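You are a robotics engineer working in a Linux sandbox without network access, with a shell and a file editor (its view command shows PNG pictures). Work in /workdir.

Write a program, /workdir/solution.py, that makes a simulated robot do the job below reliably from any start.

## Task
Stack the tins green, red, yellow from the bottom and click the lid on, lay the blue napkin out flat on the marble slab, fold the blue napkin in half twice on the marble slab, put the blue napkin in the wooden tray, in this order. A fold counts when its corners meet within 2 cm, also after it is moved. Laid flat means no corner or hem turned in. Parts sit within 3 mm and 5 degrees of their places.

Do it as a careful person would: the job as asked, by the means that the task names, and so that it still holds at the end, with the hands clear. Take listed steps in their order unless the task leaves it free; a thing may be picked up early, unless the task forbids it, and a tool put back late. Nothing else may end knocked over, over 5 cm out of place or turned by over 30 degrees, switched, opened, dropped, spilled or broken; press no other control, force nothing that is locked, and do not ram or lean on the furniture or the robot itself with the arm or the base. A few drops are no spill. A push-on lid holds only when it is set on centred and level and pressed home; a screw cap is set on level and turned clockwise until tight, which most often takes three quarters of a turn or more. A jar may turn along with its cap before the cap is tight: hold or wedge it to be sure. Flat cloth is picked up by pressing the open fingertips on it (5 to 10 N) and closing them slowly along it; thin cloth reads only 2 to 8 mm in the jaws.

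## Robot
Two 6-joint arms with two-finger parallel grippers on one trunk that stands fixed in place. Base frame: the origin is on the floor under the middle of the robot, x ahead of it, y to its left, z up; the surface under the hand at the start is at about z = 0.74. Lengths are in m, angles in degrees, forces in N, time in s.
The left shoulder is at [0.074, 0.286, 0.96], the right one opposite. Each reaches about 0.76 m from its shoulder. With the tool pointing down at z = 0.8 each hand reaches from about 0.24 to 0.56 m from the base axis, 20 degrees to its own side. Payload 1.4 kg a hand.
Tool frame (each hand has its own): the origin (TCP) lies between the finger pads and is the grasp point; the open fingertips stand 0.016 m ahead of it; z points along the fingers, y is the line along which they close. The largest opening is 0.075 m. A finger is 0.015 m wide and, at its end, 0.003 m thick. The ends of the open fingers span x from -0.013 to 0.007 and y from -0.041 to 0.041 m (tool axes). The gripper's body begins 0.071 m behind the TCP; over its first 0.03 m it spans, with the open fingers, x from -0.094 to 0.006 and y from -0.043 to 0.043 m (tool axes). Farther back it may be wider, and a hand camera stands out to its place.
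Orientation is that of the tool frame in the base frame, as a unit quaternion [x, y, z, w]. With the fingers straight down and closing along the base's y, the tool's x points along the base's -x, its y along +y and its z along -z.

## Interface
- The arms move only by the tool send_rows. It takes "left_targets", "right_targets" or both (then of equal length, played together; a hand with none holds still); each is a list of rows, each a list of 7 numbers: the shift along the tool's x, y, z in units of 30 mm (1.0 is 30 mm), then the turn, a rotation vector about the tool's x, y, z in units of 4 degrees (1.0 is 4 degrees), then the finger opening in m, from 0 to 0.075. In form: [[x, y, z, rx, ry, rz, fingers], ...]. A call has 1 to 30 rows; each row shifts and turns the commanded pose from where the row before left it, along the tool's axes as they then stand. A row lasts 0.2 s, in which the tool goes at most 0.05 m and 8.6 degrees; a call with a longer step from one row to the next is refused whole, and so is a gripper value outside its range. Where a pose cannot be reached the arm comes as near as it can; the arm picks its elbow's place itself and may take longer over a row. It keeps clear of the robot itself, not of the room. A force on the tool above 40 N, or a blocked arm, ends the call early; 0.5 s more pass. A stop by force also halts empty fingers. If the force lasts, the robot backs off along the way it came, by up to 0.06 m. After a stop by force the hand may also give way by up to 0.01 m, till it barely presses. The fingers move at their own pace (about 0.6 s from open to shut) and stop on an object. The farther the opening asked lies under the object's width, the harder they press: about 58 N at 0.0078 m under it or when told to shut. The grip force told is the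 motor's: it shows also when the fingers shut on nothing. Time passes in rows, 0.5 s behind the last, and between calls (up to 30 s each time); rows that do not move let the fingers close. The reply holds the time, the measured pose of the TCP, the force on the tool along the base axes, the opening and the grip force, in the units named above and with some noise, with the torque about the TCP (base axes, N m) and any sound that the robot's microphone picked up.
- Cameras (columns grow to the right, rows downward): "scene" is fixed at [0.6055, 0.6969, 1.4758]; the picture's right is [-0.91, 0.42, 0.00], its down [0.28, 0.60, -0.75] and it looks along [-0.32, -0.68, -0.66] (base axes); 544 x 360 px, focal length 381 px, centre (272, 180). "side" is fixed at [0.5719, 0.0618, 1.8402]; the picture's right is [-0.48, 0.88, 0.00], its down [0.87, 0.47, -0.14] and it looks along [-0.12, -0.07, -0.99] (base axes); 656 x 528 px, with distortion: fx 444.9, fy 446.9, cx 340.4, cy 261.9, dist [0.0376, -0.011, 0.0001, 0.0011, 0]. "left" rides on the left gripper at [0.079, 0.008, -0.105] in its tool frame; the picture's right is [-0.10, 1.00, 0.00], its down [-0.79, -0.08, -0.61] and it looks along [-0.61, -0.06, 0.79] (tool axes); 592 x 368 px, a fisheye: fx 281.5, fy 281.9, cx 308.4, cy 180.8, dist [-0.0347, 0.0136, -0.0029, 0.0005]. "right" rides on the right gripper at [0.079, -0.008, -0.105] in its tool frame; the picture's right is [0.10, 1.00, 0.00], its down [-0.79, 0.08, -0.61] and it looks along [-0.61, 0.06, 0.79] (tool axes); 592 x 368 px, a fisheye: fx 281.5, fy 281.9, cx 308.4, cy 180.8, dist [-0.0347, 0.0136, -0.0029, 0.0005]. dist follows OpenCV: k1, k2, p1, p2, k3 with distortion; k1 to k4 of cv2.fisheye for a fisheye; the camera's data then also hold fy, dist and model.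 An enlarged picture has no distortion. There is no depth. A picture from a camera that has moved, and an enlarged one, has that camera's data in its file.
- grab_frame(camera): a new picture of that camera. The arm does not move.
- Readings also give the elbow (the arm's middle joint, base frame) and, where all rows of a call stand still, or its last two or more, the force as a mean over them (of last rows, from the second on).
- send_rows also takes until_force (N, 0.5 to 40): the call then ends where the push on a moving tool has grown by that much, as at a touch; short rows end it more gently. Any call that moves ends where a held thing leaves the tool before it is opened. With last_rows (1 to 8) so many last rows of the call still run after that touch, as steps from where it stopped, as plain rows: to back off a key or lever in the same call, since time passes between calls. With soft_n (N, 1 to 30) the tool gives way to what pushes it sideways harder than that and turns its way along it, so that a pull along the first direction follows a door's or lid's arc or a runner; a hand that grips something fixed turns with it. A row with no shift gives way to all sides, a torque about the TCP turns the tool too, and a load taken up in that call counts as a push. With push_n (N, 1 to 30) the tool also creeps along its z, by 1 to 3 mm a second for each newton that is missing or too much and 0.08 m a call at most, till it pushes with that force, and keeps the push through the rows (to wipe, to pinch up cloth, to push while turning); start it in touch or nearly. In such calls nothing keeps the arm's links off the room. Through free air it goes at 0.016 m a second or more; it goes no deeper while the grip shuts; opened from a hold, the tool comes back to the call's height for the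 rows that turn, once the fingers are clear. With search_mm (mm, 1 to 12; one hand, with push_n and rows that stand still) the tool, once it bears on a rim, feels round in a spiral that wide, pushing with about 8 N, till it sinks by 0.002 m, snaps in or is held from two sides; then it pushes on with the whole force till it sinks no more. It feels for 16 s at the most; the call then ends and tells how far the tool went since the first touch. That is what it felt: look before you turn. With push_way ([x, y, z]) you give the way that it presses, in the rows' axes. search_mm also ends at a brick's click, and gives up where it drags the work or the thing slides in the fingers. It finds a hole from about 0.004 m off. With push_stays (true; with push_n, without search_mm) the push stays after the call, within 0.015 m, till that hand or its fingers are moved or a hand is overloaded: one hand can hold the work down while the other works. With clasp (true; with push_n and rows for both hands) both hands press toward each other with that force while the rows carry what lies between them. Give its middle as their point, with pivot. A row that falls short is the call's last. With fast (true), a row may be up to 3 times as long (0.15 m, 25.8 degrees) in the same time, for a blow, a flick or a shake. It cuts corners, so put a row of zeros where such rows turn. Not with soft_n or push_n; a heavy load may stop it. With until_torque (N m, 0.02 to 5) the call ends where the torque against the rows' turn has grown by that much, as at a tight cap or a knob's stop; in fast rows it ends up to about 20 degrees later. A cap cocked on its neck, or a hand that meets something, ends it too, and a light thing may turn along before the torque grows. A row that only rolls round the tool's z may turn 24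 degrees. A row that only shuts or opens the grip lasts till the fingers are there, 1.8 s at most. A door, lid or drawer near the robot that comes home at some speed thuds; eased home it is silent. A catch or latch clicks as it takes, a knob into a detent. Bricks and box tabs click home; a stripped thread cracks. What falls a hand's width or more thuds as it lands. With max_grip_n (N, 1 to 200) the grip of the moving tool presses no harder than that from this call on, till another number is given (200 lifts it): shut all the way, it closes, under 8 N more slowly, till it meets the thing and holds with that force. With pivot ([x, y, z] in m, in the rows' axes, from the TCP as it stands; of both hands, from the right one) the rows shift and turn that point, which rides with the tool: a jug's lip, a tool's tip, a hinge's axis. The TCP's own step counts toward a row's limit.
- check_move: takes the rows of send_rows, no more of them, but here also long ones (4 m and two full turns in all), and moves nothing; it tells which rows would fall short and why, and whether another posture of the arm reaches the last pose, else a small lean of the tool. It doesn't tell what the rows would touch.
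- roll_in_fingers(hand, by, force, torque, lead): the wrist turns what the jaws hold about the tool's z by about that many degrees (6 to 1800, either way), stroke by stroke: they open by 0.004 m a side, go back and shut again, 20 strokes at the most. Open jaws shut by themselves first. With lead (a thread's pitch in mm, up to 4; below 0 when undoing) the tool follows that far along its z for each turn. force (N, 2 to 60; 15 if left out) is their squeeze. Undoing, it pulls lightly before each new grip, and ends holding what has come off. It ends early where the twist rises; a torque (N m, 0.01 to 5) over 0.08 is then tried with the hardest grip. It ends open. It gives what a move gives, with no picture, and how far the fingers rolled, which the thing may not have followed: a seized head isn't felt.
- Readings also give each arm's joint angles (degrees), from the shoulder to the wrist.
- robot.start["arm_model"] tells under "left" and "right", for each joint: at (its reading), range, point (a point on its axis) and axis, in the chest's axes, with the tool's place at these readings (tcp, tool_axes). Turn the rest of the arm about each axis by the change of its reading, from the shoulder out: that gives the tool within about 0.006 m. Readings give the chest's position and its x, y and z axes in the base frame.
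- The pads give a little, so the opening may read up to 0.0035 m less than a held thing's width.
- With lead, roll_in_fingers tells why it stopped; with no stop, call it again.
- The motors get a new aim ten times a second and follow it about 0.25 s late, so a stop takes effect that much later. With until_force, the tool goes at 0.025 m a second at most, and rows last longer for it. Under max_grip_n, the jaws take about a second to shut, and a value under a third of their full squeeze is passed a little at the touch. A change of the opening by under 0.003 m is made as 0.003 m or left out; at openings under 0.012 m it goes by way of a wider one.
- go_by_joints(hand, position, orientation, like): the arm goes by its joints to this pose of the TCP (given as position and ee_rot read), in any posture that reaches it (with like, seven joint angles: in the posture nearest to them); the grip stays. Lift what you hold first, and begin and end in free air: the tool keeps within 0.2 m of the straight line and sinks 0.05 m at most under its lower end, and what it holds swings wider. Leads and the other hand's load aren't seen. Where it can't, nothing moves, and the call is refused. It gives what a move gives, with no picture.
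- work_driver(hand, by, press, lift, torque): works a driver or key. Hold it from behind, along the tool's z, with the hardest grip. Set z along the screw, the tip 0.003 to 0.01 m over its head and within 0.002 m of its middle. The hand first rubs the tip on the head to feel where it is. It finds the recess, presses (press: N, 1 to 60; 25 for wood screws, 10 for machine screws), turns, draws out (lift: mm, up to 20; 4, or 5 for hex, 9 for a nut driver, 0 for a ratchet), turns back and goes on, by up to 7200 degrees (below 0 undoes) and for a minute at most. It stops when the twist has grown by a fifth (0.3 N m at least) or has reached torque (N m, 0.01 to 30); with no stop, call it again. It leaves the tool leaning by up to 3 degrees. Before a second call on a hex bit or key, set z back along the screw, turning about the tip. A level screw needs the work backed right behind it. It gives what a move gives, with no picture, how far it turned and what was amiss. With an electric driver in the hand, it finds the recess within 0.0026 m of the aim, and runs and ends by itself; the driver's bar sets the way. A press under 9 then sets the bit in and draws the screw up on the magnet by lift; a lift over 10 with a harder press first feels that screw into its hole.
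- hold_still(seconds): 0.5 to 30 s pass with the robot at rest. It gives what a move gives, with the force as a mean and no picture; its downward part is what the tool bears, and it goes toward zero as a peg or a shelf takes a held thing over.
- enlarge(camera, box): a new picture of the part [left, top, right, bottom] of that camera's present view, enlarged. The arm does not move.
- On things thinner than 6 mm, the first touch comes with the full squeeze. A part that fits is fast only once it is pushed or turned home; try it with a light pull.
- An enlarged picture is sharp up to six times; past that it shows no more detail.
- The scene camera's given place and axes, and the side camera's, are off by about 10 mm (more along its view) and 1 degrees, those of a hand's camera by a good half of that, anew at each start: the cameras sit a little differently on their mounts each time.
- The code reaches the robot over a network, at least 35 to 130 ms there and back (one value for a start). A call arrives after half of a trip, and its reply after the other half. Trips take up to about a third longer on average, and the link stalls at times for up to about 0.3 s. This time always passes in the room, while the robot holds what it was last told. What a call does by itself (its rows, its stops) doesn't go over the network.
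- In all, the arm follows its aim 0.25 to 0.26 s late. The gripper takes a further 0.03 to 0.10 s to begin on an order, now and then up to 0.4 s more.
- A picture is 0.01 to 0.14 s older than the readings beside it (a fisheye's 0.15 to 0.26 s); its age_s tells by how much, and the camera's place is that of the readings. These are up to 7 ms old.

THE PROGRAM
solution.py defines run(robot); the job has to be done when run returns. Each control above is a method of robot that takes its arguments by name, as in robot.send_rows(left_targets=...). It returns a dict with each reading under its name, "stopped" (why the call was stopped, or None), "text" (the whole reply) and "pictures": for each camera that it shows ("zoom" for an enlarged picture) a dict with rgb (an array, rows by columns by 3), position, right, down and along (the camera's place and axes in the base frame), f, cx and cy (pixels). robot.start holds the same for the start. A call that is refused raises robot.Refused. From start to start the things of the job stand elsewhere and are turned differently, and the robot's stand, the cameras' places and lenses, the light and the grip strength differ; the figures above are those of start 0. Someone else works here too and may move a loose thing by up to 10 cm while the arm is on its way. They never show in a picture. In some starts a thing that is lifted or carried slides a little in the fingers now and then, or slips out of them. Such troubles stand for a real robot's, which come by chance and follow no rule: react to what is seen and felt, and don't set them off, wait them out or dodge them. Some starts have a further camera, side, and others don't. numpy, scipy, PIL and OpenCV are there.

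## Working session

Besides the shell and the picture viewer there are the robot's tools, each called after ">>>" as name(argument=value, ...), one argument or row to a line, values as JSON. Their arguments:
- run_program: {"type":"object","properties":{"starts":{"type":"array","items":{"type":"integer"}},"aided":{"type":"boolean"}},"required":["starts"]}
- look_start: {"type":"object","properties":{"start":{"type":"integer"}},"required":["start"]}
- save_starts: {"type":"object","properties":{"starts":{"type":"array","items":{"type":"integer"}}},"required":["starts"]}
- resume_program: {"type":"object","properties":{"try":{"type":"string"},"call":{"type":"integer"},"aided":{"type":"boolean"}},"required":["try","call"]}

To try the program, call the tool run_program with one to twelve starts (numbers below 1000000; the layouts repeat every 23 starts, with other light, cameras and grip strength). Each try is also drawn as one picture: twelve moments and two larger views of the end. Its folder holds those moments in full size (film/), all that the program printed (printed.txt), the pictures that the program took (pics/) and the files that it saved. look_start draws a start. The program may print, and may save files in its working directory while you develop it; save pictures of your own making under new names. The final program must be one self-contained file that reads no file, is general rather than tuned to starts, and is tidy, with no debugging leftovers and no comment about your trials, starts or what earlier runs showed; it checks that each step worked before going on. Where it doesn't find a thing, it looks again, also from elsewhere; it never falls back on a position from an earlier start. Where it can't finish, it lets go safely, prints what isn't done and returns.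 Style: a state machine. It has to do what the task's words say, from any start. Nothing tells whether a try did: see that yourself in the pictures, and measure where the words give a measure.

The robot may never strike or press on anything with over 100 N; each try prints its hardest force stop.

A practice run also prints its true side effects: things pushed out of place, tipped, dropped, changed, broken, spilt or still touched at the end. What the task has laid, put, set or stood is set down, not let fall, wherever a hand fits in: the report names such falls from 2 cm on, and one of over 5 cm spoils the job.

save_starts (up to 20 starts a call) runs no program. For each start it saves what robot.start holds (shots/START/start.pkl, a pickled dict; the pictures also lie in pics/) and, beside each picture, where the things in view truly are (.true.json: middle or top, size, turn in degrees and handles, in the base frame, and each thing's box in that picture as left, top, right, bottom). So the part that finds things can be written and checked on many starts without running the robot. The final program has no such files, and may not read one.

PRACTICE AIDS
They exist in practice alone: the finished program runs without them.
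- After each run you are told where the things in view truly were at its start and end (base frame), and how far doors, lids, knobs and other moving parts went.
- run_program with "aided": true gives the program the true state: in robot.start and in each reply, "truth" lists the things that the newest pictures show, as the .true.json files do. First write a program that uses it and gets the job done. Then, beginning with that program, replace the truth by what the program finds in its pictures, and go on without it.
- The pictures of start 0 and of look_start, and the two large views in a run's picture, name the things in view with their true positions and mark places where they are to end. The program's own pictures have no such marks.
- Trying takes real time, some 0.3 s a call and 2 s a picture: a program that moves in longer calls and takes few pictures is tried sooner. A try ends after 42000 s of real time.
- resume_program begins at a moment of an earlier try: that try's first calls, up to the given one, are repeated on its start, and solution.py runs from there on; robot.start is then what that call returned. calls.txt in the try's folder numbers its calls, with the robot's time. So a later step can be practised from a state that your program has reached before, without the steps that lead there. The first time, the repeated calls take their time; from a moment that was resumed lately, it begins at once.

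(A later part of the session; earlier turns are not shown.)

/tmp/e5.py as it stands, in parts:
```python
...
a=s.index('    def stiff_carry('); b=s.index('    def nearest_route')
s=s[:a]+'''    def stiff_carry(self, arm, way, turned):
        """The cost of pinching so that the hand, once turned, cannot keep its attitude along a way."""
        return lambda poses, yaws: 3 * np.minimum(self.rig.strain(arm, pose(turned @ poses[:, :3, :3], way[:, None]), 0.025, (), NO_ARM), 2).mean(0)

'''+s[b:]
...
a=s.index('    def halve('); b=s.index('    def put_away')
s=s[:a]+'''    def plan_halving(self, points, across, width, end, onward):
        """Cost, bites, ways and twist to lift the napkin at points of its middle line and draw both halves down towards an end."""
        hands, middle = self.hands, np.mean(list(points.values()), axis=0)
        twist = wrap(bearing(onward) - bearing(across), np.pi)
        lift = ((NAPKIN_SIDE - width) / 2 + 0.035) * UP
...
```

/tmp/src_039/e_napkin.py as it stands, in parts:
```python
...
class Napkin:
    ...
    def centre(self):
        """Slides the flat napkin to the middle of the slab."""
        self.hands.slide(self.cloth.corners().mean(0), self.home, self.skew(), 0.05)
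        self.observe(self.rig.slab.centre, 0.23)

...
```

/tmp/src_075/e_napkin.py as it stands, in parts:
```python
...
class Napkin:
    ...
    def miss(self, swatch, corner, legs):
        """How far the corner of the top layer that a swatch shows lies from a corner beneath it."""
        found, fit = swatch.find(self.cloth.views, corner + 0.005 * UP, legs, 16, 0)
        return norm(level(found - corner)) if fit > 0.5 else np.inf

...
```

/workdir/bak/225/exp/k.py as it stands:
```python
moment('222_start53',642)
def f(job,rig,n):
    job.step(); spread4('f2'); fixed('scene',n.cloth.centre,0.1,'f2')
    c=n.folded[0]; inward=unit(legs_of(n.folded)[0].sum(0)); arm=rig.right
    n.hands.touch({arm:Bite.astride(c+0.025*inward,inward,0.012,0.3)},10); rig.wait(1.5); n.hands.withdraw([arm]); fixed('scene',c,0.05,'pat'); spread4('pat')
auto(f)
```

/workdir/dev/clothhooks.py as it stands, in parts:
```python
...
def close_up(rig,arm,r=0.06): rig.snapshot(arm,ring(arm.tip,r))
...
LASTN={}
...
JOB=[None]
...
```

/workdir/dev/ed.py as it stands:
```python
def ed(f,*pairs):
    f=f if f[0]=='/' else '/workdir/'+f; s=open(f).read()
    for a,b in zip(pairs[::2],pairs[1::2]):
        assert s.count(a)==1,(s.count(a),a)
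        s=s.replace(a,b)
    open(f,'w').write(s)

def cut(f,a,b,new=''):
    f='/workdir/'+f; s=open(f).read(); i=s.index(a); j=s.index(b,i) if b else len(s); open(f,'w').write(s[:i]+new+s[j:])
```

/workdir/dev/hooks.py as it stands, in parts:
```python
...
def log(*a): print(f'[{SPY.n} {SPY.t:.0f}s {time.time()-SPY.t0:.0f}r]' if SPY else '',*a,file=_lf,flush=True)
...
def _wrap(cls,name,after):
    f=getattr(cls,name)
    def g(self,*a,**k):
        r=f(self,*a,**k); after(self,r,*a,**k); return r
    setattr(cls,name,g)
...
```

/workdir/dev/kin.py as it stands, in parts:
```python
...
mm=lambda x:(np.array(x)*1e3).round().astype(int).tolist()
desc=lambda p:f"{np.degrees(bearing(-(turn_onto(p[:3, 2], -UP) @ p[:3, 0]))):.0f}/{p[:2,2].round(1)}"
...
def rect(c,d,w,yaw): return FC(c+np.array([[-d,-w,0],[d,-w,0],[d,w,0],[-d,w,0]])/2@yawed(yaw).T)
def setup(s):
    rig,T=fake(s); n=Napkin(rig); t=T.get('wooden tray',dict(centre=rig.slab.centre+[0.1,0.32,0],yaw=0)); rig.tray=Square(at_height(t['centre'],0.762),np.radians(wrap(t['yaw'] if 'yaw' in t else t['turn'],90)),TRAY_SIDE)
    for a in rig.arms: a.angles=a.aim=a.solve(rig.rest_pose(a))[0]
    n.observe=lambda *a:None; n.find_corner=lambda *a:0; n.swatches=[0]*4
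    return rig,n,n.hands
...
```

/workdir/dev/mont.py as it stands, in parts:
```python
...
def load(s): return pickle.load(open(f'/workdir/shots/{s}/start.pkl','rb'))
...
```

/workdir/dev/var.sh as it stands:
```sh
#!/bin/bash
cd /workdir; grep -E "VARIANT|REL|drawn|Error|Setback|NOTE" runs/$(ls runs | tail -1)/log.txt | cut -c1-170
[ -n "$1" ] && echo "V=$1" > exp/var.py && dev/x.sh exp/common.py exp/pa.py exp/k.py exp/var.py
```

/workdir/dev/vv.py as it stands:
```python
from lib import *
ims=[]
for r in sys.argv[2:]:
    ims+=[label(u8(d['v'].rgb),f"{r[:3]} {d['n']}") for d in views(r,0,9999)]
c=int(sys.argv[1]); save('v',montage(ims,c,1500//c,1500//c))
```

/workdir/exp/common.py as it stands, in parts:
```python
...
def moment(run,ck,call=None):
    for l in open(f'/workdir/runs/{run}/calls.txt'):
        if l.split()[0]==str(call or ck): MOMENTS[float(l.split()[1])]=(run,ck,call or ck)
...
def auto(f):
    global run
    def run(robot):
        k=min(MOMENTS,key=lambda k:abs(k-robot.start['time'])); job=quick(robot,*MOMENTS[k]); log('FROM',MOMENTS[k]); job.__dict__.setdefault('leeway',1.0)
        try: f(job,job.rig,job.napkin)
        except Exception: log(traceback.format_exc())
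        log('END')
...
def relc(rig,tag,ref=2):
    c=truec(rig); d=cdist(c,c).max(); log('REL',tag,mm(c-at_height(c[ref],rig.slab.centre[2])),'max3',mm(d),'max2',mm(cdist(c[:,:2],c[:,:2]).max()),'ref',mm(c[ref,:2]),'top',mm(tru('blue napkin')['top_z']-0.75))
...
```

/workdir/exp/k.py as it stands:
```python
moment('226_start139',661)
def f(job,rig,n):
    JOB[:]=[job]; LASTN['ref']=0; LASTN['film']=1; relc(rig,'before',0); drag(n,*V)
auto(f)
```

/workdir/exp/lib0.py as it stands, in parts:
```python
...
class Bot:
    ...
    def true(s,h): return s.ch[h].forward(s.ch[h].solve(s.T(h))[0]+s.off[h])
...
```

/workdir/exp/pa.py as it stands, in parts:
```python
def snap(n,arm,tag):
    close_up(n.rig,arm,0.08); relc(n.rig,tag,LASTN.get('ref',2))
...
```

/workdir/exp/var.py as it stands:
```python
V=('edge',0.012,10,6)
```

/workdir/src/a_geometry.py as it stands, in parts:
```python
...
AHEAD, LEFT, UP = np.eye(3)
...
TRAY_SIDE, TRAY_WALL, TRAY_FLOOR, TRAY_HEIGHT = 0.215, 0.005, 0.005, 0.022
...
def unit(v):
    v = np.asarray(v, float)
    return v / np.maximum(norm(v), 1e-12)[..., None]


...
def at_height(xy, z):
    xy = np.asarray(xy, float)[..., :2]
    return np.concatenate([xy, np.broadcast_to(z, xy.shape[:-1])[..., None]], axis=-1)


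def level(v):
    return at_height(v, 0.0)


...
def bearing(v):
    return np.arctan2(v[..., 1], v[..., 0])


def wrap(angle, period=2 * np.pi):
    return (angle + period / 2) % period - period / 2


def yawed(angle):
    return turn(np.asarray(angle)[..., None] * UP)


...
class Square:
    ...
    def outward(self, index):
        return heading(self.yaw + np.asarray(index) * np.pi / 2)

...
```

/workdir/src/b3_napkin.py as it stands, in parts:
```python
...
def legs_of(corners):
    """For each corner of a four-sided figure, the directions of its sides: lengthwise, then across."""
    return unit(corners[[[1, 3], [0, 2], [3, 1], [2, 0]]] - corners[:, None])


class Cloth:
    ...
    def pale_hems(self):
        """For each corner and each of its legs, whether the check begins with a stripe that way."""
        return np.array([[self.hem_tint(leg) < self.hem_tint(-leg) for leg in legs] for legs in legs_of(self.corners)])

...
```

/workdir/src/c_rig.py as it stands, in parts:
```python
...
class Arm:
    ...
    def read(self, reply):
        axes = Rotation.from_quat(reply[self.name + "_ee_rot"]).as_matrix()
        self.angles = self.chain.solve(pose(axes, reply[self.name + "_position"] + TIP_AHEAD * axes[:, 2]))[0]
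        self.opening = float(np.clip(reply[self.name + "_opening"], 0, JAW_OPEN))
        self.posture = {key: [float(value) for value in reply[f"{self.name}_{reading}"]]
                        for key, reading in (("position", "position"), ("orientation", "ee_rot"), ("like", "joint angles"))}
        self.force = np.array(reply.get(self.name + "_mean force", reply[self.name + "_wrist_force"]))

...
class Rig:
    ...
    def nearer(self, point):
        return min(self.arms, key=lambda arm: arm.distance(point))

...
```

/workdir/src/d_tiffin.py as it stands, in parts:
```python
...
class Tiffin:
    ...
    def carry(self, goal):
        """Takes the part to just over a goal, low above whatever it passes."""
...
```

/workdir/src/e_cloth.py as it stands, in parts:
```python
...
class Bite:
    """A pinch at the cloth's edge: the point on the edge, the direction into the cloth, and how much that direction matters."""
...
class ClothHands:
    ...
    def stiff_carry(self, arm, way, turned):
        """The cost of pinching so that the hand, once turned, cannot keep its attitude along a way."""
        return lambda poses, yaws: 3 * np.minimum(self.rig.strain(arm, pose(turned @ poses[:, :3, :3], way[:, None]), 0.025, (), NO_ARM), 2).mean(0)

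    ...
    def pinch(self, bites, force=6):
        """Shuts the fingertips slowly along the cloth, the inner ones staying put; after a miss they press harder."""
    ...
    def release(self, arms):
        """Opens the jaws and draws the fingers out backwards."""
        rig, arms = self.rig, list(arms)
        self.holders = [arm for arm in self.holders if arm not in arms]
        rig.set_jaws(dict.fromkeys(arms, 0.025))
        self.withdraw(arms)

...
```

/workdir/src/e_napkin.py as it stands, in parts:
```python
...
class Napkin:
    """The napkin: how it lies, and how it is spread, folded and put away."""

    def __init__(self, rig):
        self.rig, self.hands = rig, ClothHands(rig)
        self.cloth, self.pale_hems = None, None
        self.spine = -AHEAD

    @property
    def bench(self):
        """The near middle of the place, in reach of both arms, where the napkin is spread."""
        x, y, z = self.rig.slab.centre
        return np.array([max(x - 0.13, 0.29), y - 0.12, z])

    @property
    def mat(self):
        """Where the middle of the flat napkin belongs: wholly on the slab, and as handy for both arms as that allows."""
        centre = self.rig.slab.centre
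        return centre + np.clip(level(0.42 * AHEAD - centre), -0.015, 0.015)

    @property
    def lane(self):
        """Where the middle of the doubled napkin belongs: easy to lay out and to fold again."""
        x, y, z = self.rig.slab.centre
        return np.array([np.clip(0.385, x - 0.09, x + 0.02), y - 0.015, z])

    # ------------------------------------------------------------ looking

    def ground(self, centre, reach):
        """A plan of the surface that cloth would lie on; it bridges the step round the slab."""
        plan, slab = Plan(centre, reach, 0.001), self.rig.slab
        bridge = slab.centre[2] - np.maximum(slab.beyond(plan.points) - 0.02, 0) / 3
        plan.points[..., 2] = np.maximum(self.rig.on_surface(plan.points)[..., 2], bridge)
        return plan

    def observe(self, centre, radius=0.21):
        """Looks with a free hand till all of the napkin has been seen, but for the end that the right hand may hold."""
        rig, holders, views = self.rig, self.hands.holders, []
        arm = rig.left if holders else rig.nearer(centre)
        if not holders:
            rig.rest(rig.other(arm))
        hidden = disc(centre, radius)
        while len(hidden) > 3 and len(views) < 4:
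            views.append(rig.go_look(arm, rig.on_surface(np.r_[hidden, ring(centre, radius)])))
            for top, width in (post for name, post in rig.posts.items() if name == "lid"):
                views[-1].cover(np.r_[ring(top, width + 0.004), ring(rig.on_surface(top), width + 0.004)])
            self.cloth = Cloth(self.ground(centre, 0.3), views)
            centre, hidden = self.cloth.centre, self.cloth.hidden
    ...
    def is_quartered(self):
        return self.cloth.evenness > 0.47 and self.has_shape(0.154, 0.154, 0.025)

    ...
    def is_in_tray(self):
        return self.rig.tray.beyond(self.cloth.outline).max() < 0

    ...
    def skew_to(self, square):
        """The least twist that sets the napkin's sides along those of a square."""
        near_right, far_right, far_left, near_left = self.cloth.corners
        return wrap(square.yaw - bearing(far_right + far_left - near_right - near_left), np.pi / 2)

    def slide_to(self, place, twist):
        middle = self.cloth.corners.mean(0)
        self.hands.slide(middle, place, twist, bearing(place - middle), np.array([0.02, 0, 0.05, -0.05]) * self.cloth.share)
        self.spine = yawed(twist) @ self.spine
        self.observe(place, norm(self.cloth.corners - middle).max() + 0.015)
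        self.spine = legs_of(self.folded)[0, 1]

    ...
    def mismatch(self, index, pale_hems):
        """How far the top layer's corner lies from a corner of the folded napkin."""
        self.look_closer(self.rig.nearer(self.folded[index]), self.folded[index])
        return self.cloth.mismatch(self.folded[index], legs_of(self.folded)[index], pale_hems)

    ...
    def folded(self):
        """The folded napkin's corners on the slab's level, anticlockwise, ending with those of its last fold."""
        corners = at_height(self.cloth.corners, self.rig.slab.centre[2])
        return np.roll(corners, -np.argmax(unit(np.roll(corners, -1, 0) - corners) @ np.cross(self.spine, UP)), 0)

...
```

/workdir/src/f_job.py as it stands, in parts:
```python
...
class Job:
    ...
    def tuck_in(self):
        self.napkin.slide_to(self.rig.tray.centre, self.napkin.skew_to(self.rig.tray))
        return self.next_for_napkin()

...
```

View /workdir/view/v.png

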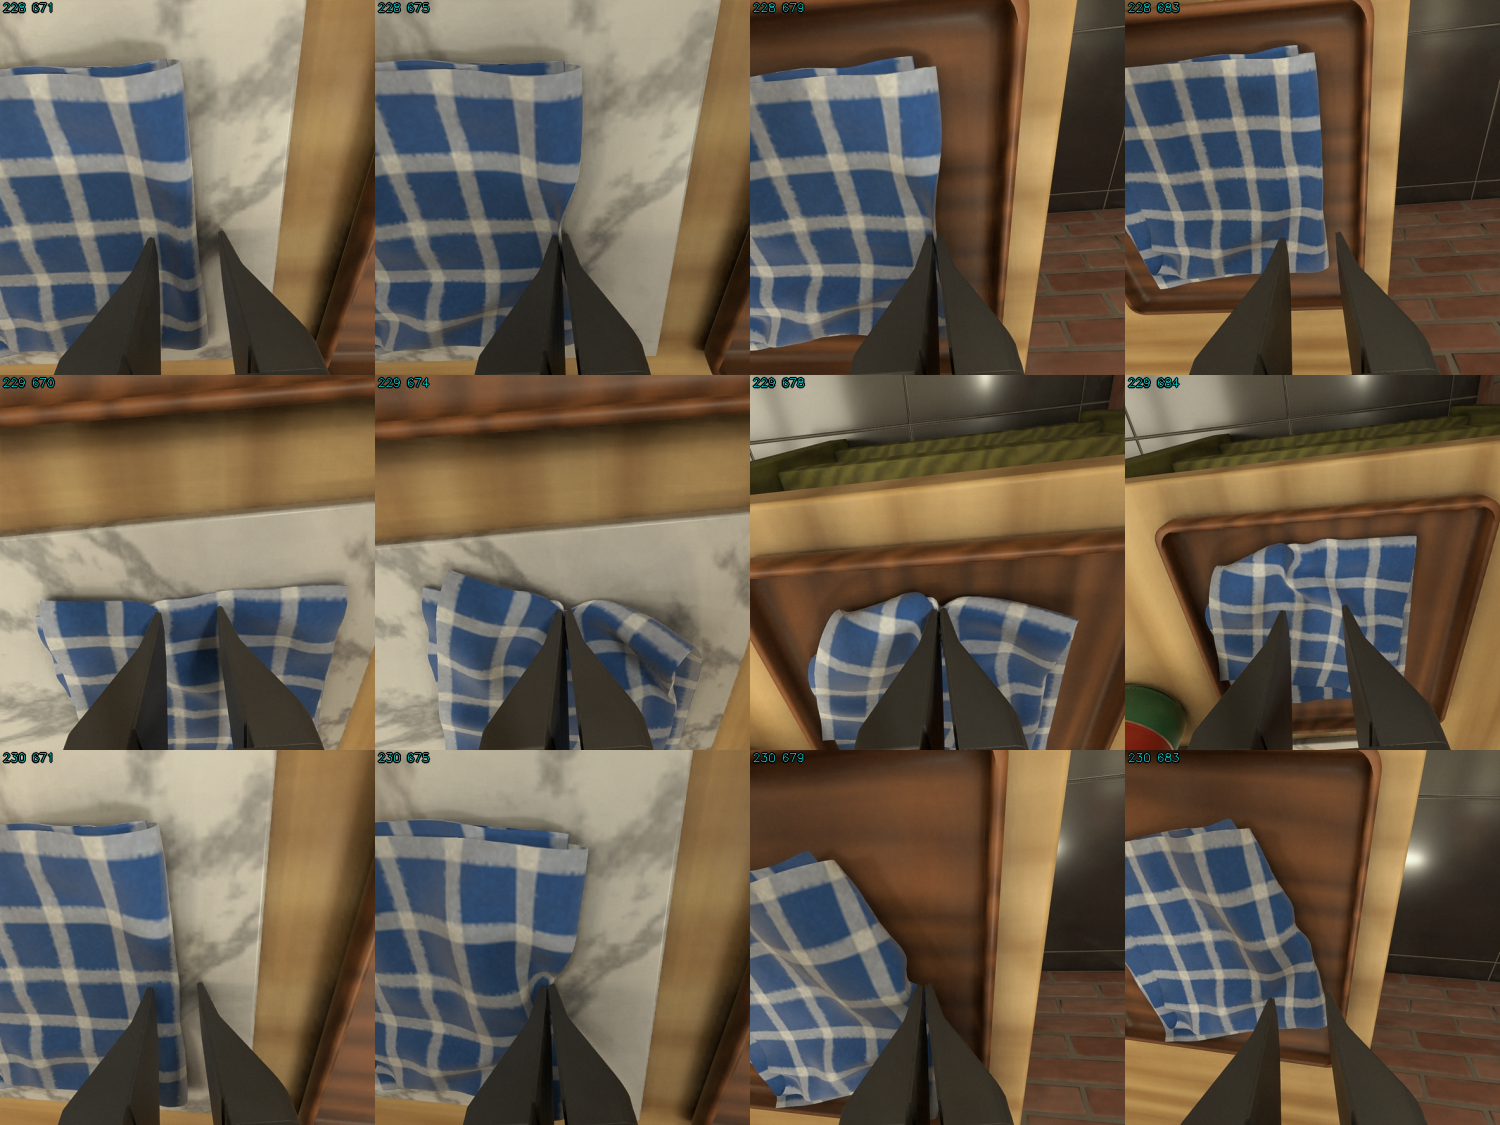

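```bash
cd /workdir && python3 - <<'EOF'
s=open('exp/pa.py').read()
s+='''
def tow(n,inset,slant,depth,dip,force,swerve=0.05,film=True):
    rig,hands=n.rig,n.hands
    arm,corners,onward=rig.left,n.folded,n.trayward
    legs=legs_of(corners)[2]   # along the last fold, along the first
    edge=corners[2]+inset*legs[0]; inward=np.cos(np.radians(slant))*legs[1]+np.sin(np.radians(slant))*legs[0]
    bite=Bite(edge,inward,20.0,depth,np.radians(dip))
    spoke=corners[2:].mean(0)-corners.mean(0); twist=wrap(bearing(onward)-bearing(spoke)); side=np.cross(onward,UP)
    end=at_height(rig.tray.centre+yawed(twist)@(edge+0.4*depth*inward-corners.mean(0)),rig.table+TRAY_FLOOR+0.01)
    way=end+np.array([[-0.2,-0.7*swerve,0.045],[-0.14,-swerve,0.055],[-0.08,-swerve,0.05],[-0.035,-0.6*swerve,0.035],[0,0,0]])@[onward,side,UP]
    bite.later=hands.stiff_carry(arm,way,yawed(twist))
    log('VARIANT tow',inset,slant,depth,dip,force,swerve)
    hands.pinch({arm:bite},force)
    if film: snap(n,arm,'pinched')
    hands.carry({arm:[arm.tip+0.02*UP-0.01*inward,*way]},twist,0.0,0.015,100)
    if film: snap(n,arm,'carried')
    hands.release([arm]); n.spine=onward
    close_up(rig,arm,0.15); relc(rig,'released',LASTN.get('ref',2))
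'''
open('exp/pa.py','w').write(s)
EOF
sed -i 's/drag(n,\*V)/(drag if isinstance(V[0],str) else tow)(n,*V)/' exp/k.py; dev/var.sh "(0,45,0.032,5,7,0.09)" >/dev/null
```

```text
(no output)
```

>>> resume_program(
  try="226_start139",
  call=661,
  aided=true,
)

```text
start 139: the program ran to its end; ended at 907 s after 23 calls; force stops 0; side effects: none; picture: runs/231_start139/film.png
truly, at the start (base frame, m): green tiffin tin middle [0.3, 0.24, 0.763], turned -172.0 degrees; red tiffin tin middle [0.258, -0.249, 0.763], turned -91.0 degrees; yellow tiffin tin middle [0.304, 0.374, 0.763], turned -49.0 degrees; tiffin lid middle [0.275, -0.375, 0.754], turned -51.0 degrees; blue napkin middle [0.548, -0.281, 0.763], its own corners [[0.548, -0.266, 0.741], [0.613, -0.341, 0.743], [0.574, -0.261, 0.79], [0.461, -0.209, 0.741]], 17% lying open; marble slab top [0.41, -0.01, 0.75], turned -90.0 degrees; lunch tray top [0.501, 0.319, 0.745], turned -91.0 degrees; wooden tray middle [0.501, 0.319, 0.751], turned -91.0 degrees
truly, at the end (base frame, m): green tiffin tin middle [0.3, 0.24, 0.763], turned -172.0 degrees; red tiffin tin middle [0.3, 0.241, 0.803], turned -95.0 degrees; yellow tiffin tin middle [0.301, 0.241, 0.843], turned -51.0 degrees; tiffin lid middle [0.301, 0.241, 0.874], turned 109.0 degrees; blue napkin middle [0.51, 0.322, 0.748], its own corners [[0.455, 0.228, 0.746], [0.443, 0.252, 0.754], [0.449, 0.236, 0.755], [0.454, 0.234, 0.747]], 26% lying open; marble slab top [0.41, -0.01, 0.75], turned -90.0 degrees; lunch tray top [0.501, 0.319, 0.745], turned -91.0 degrees; wooden tray middle [0.501, 0.319, 0.751], turned -91.0 degrees
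```

```bash
cd /workdir && dev/var.sh "(0.035,0,0.024,6,7,0.06)"
```

```text
[663 878s 1r] REL before [[0, 0, 1], [-10, 20, 8], [-6, 8, 10], [0, 6, 2]] max3 23 max2 22 ref [423, -27] top 18
[663 878s 1r] VARIANT tow 0 45 0.032 5 7 0.09
[672 888s 18r] REL touched [[0, 0, 1], [-10, 20, 8], [-6, 8, 10], [0, 6, 2]] max3 23 max2 22 ref [423, -27] top 18
[674 892s 30r]   drawn [('left', 1.9, [-13, -20, 3], 'yaw -43 z [ 0.15 -0.28 -0.95]')]
[676 893s 35r] REL pinched [[0, 0, 1], [-10, 21, 8], [-6, 8, 10], [0, 6, 2]] max3 24 max2 23 ref [423, -27] top 19
[680 902s 71r] REL carried [[0, 0, -4], [-11, 24, 4], [-5, 8, 5], [-1, 6, -3]] max3 28 max2 26 ref [454, 229] top 14
[684 907s 78r] REL released [[0, 0, -4], [-12, 24, 4], [-6, 8, 5], [-1, 6, -3]] max3 28 max2 27 ref [454, 229] top 12
```

>>> resume_program(
  try="226_start139",
  call=661,
  aided=true,
)

```text
start 139: the program ran to its end; ended at 906 s after 22 calls; force stops 0; side effects: none; picture: runs/232_start139/film.png
truly, at the start (base frame, m): green tiffin tin middle [0.3, 0.24, 0.763], turned -172.0 degrees; red tiffin tin middle [0.258, -0.249, 0.763], turned -91.0 degrees; yellow tiffin tin middle [0.304, 0.374, 0.763], turned -49.0 degrees; tiffin lid middle [0.275, -0.375, 0.754], turned -51.0 degrees; blue napkin middle [0.548, -0.281, 0.763], its own corners [[0.548, -0.266, 0.741], [0.613, -0.341, 0.743], [0.574, -0.261, 0.79], [0.461, -0.209, 0.741]], 17% lying open; marble slab top [0.41, -0.01, 0.75], turned -90.0 degrees; lunch tray top [0.501, 0.319, 0.745], turned -91.0 degrees; wooden tray middle [0.501, 0.319, 0.751], turned -91.0 degrees
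truly, at the end (base frame, m): green tiffin tin middle [0.3, 0.24, 0.763], turned -172.0 degrees; red tiffin tin middle [0.3, 0.241, 0.803], turned -95.0 degrees; yellow tiffin tin middle [0.301, 0.241, 0.843], turned -51.0 degrees; tiffin lid middle [0.301, 0.241, 0.874], turned 109.0 degrees; blue napkin middle [0.497, 0.312, 0.748], its own corners [[0.434, 0.22, 0.746], [0.429, 0.247, 0.754], [0.435, 0.228, 0.755], [0.435, 0.226, 0.747]], 27% lying open; marble slab top [0.41, -0.01, 0.75], turned -90.0 degrees; lunch tray top [0.501, 0.319, 0.745], turned -91.0 degrees; wooden tray middle [0.501, 0.319, 0.751], turned -91.0 degrees
```

```bash
cd /workdir && dev/var.sh; cd dev; python3 vv.py 4 231_start139 232_start139
```

```text
[663 878s 1r] REL before [[0, 0, 1], [-10, 20, 8], [-6, 8, 10], [0, 6, 2]] max3 23 max2 22 ref [423, -27] top 18
[663 878s 1r] VARIANT tow 0.035 0 0.024 6 7 0.06
[671 888s 16r] REL touched [[0, 0, 1], [-10, 20, 8], [-6, 8, 10], [0, 6, 2]] max3 23 max2 22 ref [423, -27] top 18
[673 892s 30r]   drawn [('left', 3.2, [4, -15, 1], 'yaw 2 z [ 0.1  -0.11 -0.99]')]
[675 892s 38r] REL pinched [[0, 0, 1], [-6, 26, 9], [-3, 8, 10], [1, 6, 2]] max3 28 max2 27 ref [418, -30] top 23
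[679 902s 73r] REL carried [[0, 0, -4], [-5, 27, 5], [1, 8, 5], [1, 6, -3]] max3 29 max2 27 ref [434, 221] top 18
[683 906s 81r] REL released [[0, 0, -4], [-5, 27, 4], [1, 8, 5], [1, 6, -3]] max3 29 max2 27 ref [433, 221] top 14
```

View /workdir/view/v.png

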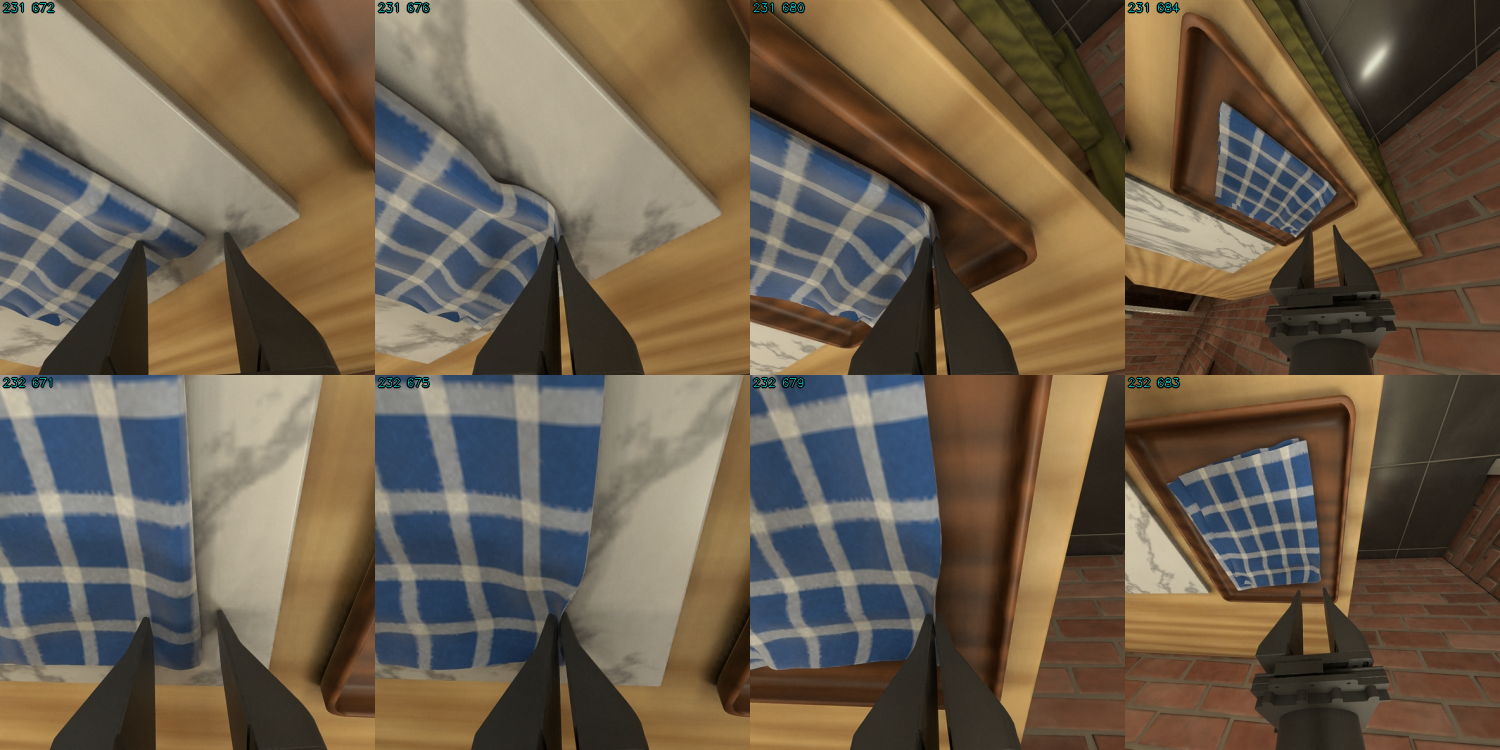

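```bash
cd /workdir/dev && cat kin.py t_f1.py | cut -c1-220; python3 - <<'EOF'
import json,glob,numpy as np
for s in range(23):
    T={}
    for f in glob.glob(f'/workdir/shots/{s}/pics/*.true.json'):
        j=json.load(open(f)); j=j if isinstance(j,list) else j.get('things',j)
        for t in j: T[t['name']]=t
    sl=np.array(T['marble slab']['top']); tr=np.array(T['wooden tray']['centre']); g=np.array(T['green tiffin tin']['centre'])
    print(s,sl[:2],'tray',(tr-sl)[:2].round(3),'stack-tray',(g-tr)[:2].round(3),'far-left d',round(np.hypot(tr[0]+0.066-0.074,tr[1]+0.066-0.286),3),'centre d',round(np.hypot(tr[0]-0.074,tr[1]-0.286),3))
EOF
```

```text
from lib import *
mm=lambda x:(np.array(x)*1e3).round().astype(int).tolist()
desc=lambda p:f"{np.degrees(bearing(-(turn_onto(p[:3, 2], -UP) @ p[:3, 0]))):.0f}/{p[:2,2].round(1)}"
import lib
for k in 'log close_up checkpoint fixed relc'.split(): setattr(lib,k,lambda *a,**k:None)
lib.PP=dict(slant=0.85,a=0.021,b=0.021,d=0.03,bite=0.0115,x=0.46,z=0.013); lib.mm=mm; lib.truec=lambda r:np.zeros((4,3)); lib.JOB=[None]
def _send(rig,tracks,jaws=None):
    for a,t in tracks.items():
        a.aim=a.angles=np.array(t[-1]); a.jaw=np.ravel((jaws or {}).get(a,a.jaw))[-1]; a.opening=max(a.jaw,0.002)
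Rig.send=_send
class FC:
    def __init__(s,c): s.corners=s.box=c; s.centre=c.mean(0); s.share=norm(c[1]-c[0])*norm(c[2]-c[1])/0.31**2
def rect(c,d,w,yaw): return FC(c+np.array([[-d,-w,0],[d,-w,0],[d,w,0],[-d,w,0]])/2@yawed(yaw).T)
def setup(s):
    rig,T=fake(s); n=Napkin(rig); t=T.get('wooden tray',dict(centre=rig.slab.centre+[0.1,0.32,0],yaw=0)); rig.tray=Square(at_height(t['centre'],0.762),np.radians(wrap(t['yaw'] if 'yaw' in t else t['turn'],90)),TRAY_SIDE)
    for a in rig.arms: a.angles=a.aim=a.solve(rig.rest_pose(a))[0]
    n.observe=lambda *a:None; n.find_corner=lambda *a:0; n.swatches=[0]*4
    return rig,n,n.hands
Rig.relax=lambda *a:None
from kin import *
import time
for s in map(int,sys.argv[1:]):
    rig,n,h=setup(s); n.cloth=c=rect(n.mat,0.31,0.31,0); c.views=[]; c.hem_tint=lambda w:w[0]; c.outline=Square(n.mat,0,0.31).outline(60); c.pale_hems=lambda:np.zeros((4,2),bool)
    lib.nearest_stripe=lambda *a:np.zeros(3); rig.snapshot=lambda *a:0; rig.wait=lambda *a:0; n.mismatch=lambda *a:0
    k=[True,False]; h.holds_cloth=lambda a:k.pop(0) if k else True
    g=h.gather; r=h.release
    h.gather=lambda b,*a:(print(' G',[(a.name,desc(a.pose)) for a in b],end=''),g(b,*a))[1]
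    h.release=lambda b:(print(' R',[desc(a.pose) for a in b]),r(b))
    print(s,rig.slab.centre[:2],end=''); n.fold_once()
0 [ 0.46 -0.06] tray [0.075 0.311] stack-tray [-0.198 -0.045] far-left d 0.528 centre d 0.462
1 [ 0.41 -0.01] tray [0.091 0.329] stack-tray [-0.201 -0.079] far-left d 0.503 centre d 0.428
2 [ 0.41 -0.01] tray [0.074 0.31 ] stack-tray [-0.229 -0.08 ] far-left d 0.483 centre d 0.41
3 [ 0.41 -0.01] tray [0.051 0.32 ] stack-tray [-0.193 -0.064] far-left d 0.462 centre d 0.388
4 [0.36 0.14] tray [0.149 0.319] stack-tray [-0.212 -0.047] far-left d 0.555 centre d 0.468
5 [0.41 0.19] tray [0.1   0.323] stack-tray [-0.24  -0.076] far-left d 0.581 centre d 0.492
6 [ 0.41 -0.01] tray [0.086 0.326] stack-tray [-0.19  -0.056] far-left d 0.497 centre d 0.423
7 [0.46 0.29] tray [0.07  0.312] stack-tray [-0.194 -0.079] far-left d 0.647 centre d 0.555
8 [0.41 0.19] tray [0.133 0.323] stack-tray [-0.302 -0.088] far-left d 0.61 centre d 0.521
9 [ 0.36 -0.06] tray [0.137 0.33 ] stack-tray [-0.25  -0.101] far-left d 0.492 centre d 0.423
10 [0.41 0.29] tray [0.087 0.322] stack-tray [-0.208 -0.056] far-left d 0.627 centre d 0.534
11 [0.36 0.24] tray [0.08  0.331] stack-tray [-0.236 -0.098] far-left d 0.557 centre d 0.464
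12 [0.41 0.29] tray [0.072 0.315] stack-tray [-0.222 -0.054] far-left d 0.611 centre d 0.518
13 [0.46 0.04] tray [0.076 0.327] stack-tray [-0.192 -0.043] far-left d 0.548 centre d 0.469Traceback (most recent call last):
  File "<stdin>", line 7, in <module>
KeyError: 'wooden tray'
```

```bash
cd /workdir && mkdir -p bak/232 && cp src/*.py bak/232/ && cd dev && python3 - <<'EOF'
from ed import *
s=open('/workdir/src/e_napkin.py').read()
i=s.index('    @property\n    def trayward')
s=s[:i]+'''    @property
    def tray_axes(self):
        """Directions along the tray's sides, the second of which leads from the slab into it, and upward."""
        inward = max(self.rig.tray.outward(np.arange(4)), key=lambda out: out @ (self.rig.tray.centre - self.rig.slab.centre))
        return np.array([np.cross(inward, UP), inward, UP])

    def line_up(self):
        """Slides the packet to where the slab lies before the tray, and turns its closed corner that way."""
        slab, tray, corners = self.rig.slab.centre, self.rig.tray.centre, self.folded
        place = slab + np.clip(level(tray - [0.07, 0.28, 0] @ self.tray_axes - slab), -0.07, 0.07)
        self.slide_to(place, wrap(bearing(tray - place) - bearing(corners[2] - corners[0])))

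    def put_away(self):
        """Tows the packet over the rim by its closed corner, where the layers cannot part, and swings it square with the tray.

        Returns by how much its corners miss.
        """
        rig, hands, axes = self.rig, self.hands, self.tray_axes
        arm, tail, nose = rig.nearer(rig.tray.centre), *self.folded[::2]
        way = at_height(rig.tray.centre, rig.table + TRAY_FLOOR) + np.array(
            [[-0.027, -0.12, 0.055], [-0.02, -0.04, 0.06], [-0.008, 0.035, 0.055], [0.028, 0.069, 0.04], [0.064, 0.068, 0.01]]) @ axes
        way = way[(way - nose) @ axes[1] >= min((way[-1] - nose) @ axes[1] - 0.001, 0)]
        twist = wrap(bearing(axes[0] + 1.4 * axes[1]) - bearing(nose - tail))
        bite = Bite(nose, unit(tail - nose), 20.0, 0.032 + 0.004 * (hands.misses % 3), np.radians(5),
                    hands.stiff_carry(arm, way, yawed(twist)))
        hands.pinch({arm: bite}, 7)
        hands.carry({arm: [arm.tip + 0.02 * UP - 0.01 * bite.inward, *way]}, twist, 0.0, 0.015)
        hands.release([arm])
        self.spine = axes[1]
        self.observe(rig.tray.centre, 0.16)
        return self.mismatch(0, self.pale_hems[0])
'''
open('/workdir/src/e_napkin.py','w').write(s)
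EOF
cat > t_tow.py <<'EOF'
from kin import *
for s in map(int,sys.argv[1:]):
    rig,n,h=setup(s); n.cloth=rect(rig.slab.centre,0.155,0.155,0); n.mismatch=lambda *a:0; h.holds_cloth=lambda a:True
    def st(place,twist): n.cloth=rect(place,0.155,0.155,twist); n.spine=yawed(twist)@n.spine
    n.slide_to=st; n.line_up()
    g=h.pinch; r=h.release
    h.pinch=lambda b,*a:(g(b,*a),print(' G',[(a.name,desc(a.pose),mm(a.tip-rig.slab.centre)) for a in b],end=''))
    h.release=lambda b:(print(' R',[(desc(a.pose),mm(a.tip-rig.tray.centre)) for a in b]),r(b))
    print(s,rig.tray.centre[:2].round(2),end=''); n.put_away()
EOF
python3 t_tow.py 0 1 4 5 7 8 10 12 15 16 17 19 20
cd /workdir; cat > exp/k.py <<'EOF'
moment('226_start139',661)
def f(job,rig,n):
    JOB[:]=[job]; LASTN['ref']=0; relc(rig,'before',0); n.line_up(); relc(rig,'lined',0); LASTN['film']=1
    _wrap(ClothHands,'pinch',lambda *a:snap(n,rig.left,'pinched')); _wrap(ClothHands,'carry',lambda *a:snap(n,rig.left,'carried'))
    n.put_away(); relc(rig,'after',0); log('NOTE',n.skew_to(rig.tray),mm(n.cloth.centre-rig.tray.centre),n.is_in_tray(),n.is_quartered())
    job.folds=2; log('NOTE',job.tuck_in()); relc(rig,'tucked',0);log('NOTE',n.skew_to(rig.tray),mm(n.cloth.centre-rig.tray.centre))
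auto(f)
EOF
dev/var.sh "0" > /dev/null
```

```text
0 [0.54 0.25] G [('left', '-13/[ 0.2 -0.1]', [8, 108, -22])] R [('-27/[ 0.3 -0.2]', [63, 69, -7])]Traceback (most recent call last):
  File "/workdir/dev/t_tow.py", line 9, in <module>
    print(s,rig.tray.centre[:2].round(2),end=''); n.put_away()
                                                  ~~~~~~~~~~^^
  File "/workdir/src/e_napkin.py", line 448, in put_away
    return self.mismatch(0, self.pale_hems[0])
                            ~~~~~~~~~~~~~~^^^
TypeError: 'NoneType' object is not subscriptable
```

>>> resume_program(
  try="226_start139",
  call=661,
  aided=true,
)

```text
start 139: the program ran to its end; ended at 958 s after 62 calls; force stops 0; side effects: none; picture: runs/233_start139/film.png
truly, at the start (base frame, m): green tiffin tin middle [0.3, 0.24, 0.763], turned -172.0 degrees; red tiffin tin middle [0.258, -0.249, 0.763], turned -91.0 degrees; yellow tiffin tin middle [0.304, 0.374, 0.763], turned -49.0 degrees; tiffin lid middle [0.275, -0.375, 0.754], turned -51.0 degrees; blue napkin middle [0.548, -0.281, 0.763], its own corners [[0.548, -0.266, 0.741], [0.613, -0.341, 0.743], [0.574, -0.261, 0.79], [0.461, -0.209, 0.741]], 17% lying open; marble slab top [0.41, -0.01, 0.75], turned -90.0 degrees; lunch tray top [0.501, 0.319, 0.745], turned -91.0 degrees; wooden tray middle [0.501, 0.319, 0.751], turned -91.0 degrees
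truly, at the end (base frame, m): green tiffin tin middle [0.3, 0.24, 0.763], turned -172.0 degrees; red tiffin tin middle [0.3, 0.241, 0.803], turned -95.0 degrees; yellow tiffin tin middle [0.301, 0.241, 0.843], turned -51.0 degrees; tiffin lid middle [0.301, 0.241, 0.874], turned 109.0 degrees; blue napkin middle [0.5, 0.323, 0.749], its own corners [[0.437, 0.235, 0.746], [0.425, 0.257, 0.753], [0.432, 0.243, 0.755], [0.437, 0.241, 0.747]], 26% lying open; marble slab top [0.41, -0.01, 0.75], turned -90.0 degrees; lunch tray top [0.501, 0.319, 0.745], turned -91.0 degrees; wooden tray middle [0.501, 0.319, 0.751], turned -91.0 degrees
```

```bash
cd /workdir && dev/var.sh; cd dev; python3 vv.py 5 233_start139
```

```text
[663 878s 1r] REL before [[0, 0, 1], [-10, 20, 8], [-6, 8, 10], [0, 6, 2]] max3 23 max2 22 ref [423, -27] top 18
[676 897s 32r] REL lined [[0, 0, 1], [-19, 12, 8], [-9, 4, 11], [-3, 5, 2]] max3 24 max2 22 ref [411, -62] top 18
[683 905s 43r] REL touched [[0, 0, 1], [-19, 12, 8], [-9, 4, 11], [-3, 5, 2]] max3 24 max2 22 ref [411, -62] top 18
[685 908s 55r]   drawn [('left', 1.9, [-1, -22, 3], 'yaw -13 z [ 0.17 -0.13 -0.98]')]
[687 909s 60r] REL pinched [[0, 0, 1], [-19, 13, 8], [-9, 4, 11], [-4, 5, 2]] max3 24 max2 23 ref [412, -59] top 20
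[691 918s 100r] REL carried [[0, 0, -4], [-13, 20, 4], [-6, 7, 5], [-1, 6, -3]] max3 25 max2 24 ref [450, 235] top 14
[701 929s 116r] REL after [[0, 0, -4], [-13, 20, 4], [-6, 7, 5], [0, 6, -3]] max3 25 max2 24 ref [449, 235] top 22
[701 929s 116r] NOTE -0.14542296084790585 [9, 10, -17] True True
[723 958s 162r] NOTE finish
[723 958s 162r] REL tucked [[0, 0, -4], [-12, 22, 3], [-5, 8, 5], [0, 6, -3]] max3 26 max2 25 ref [436, 236] top 21
[723 958s 162r] NOTE -0.05188938331474158 [2, 5, -17]
```

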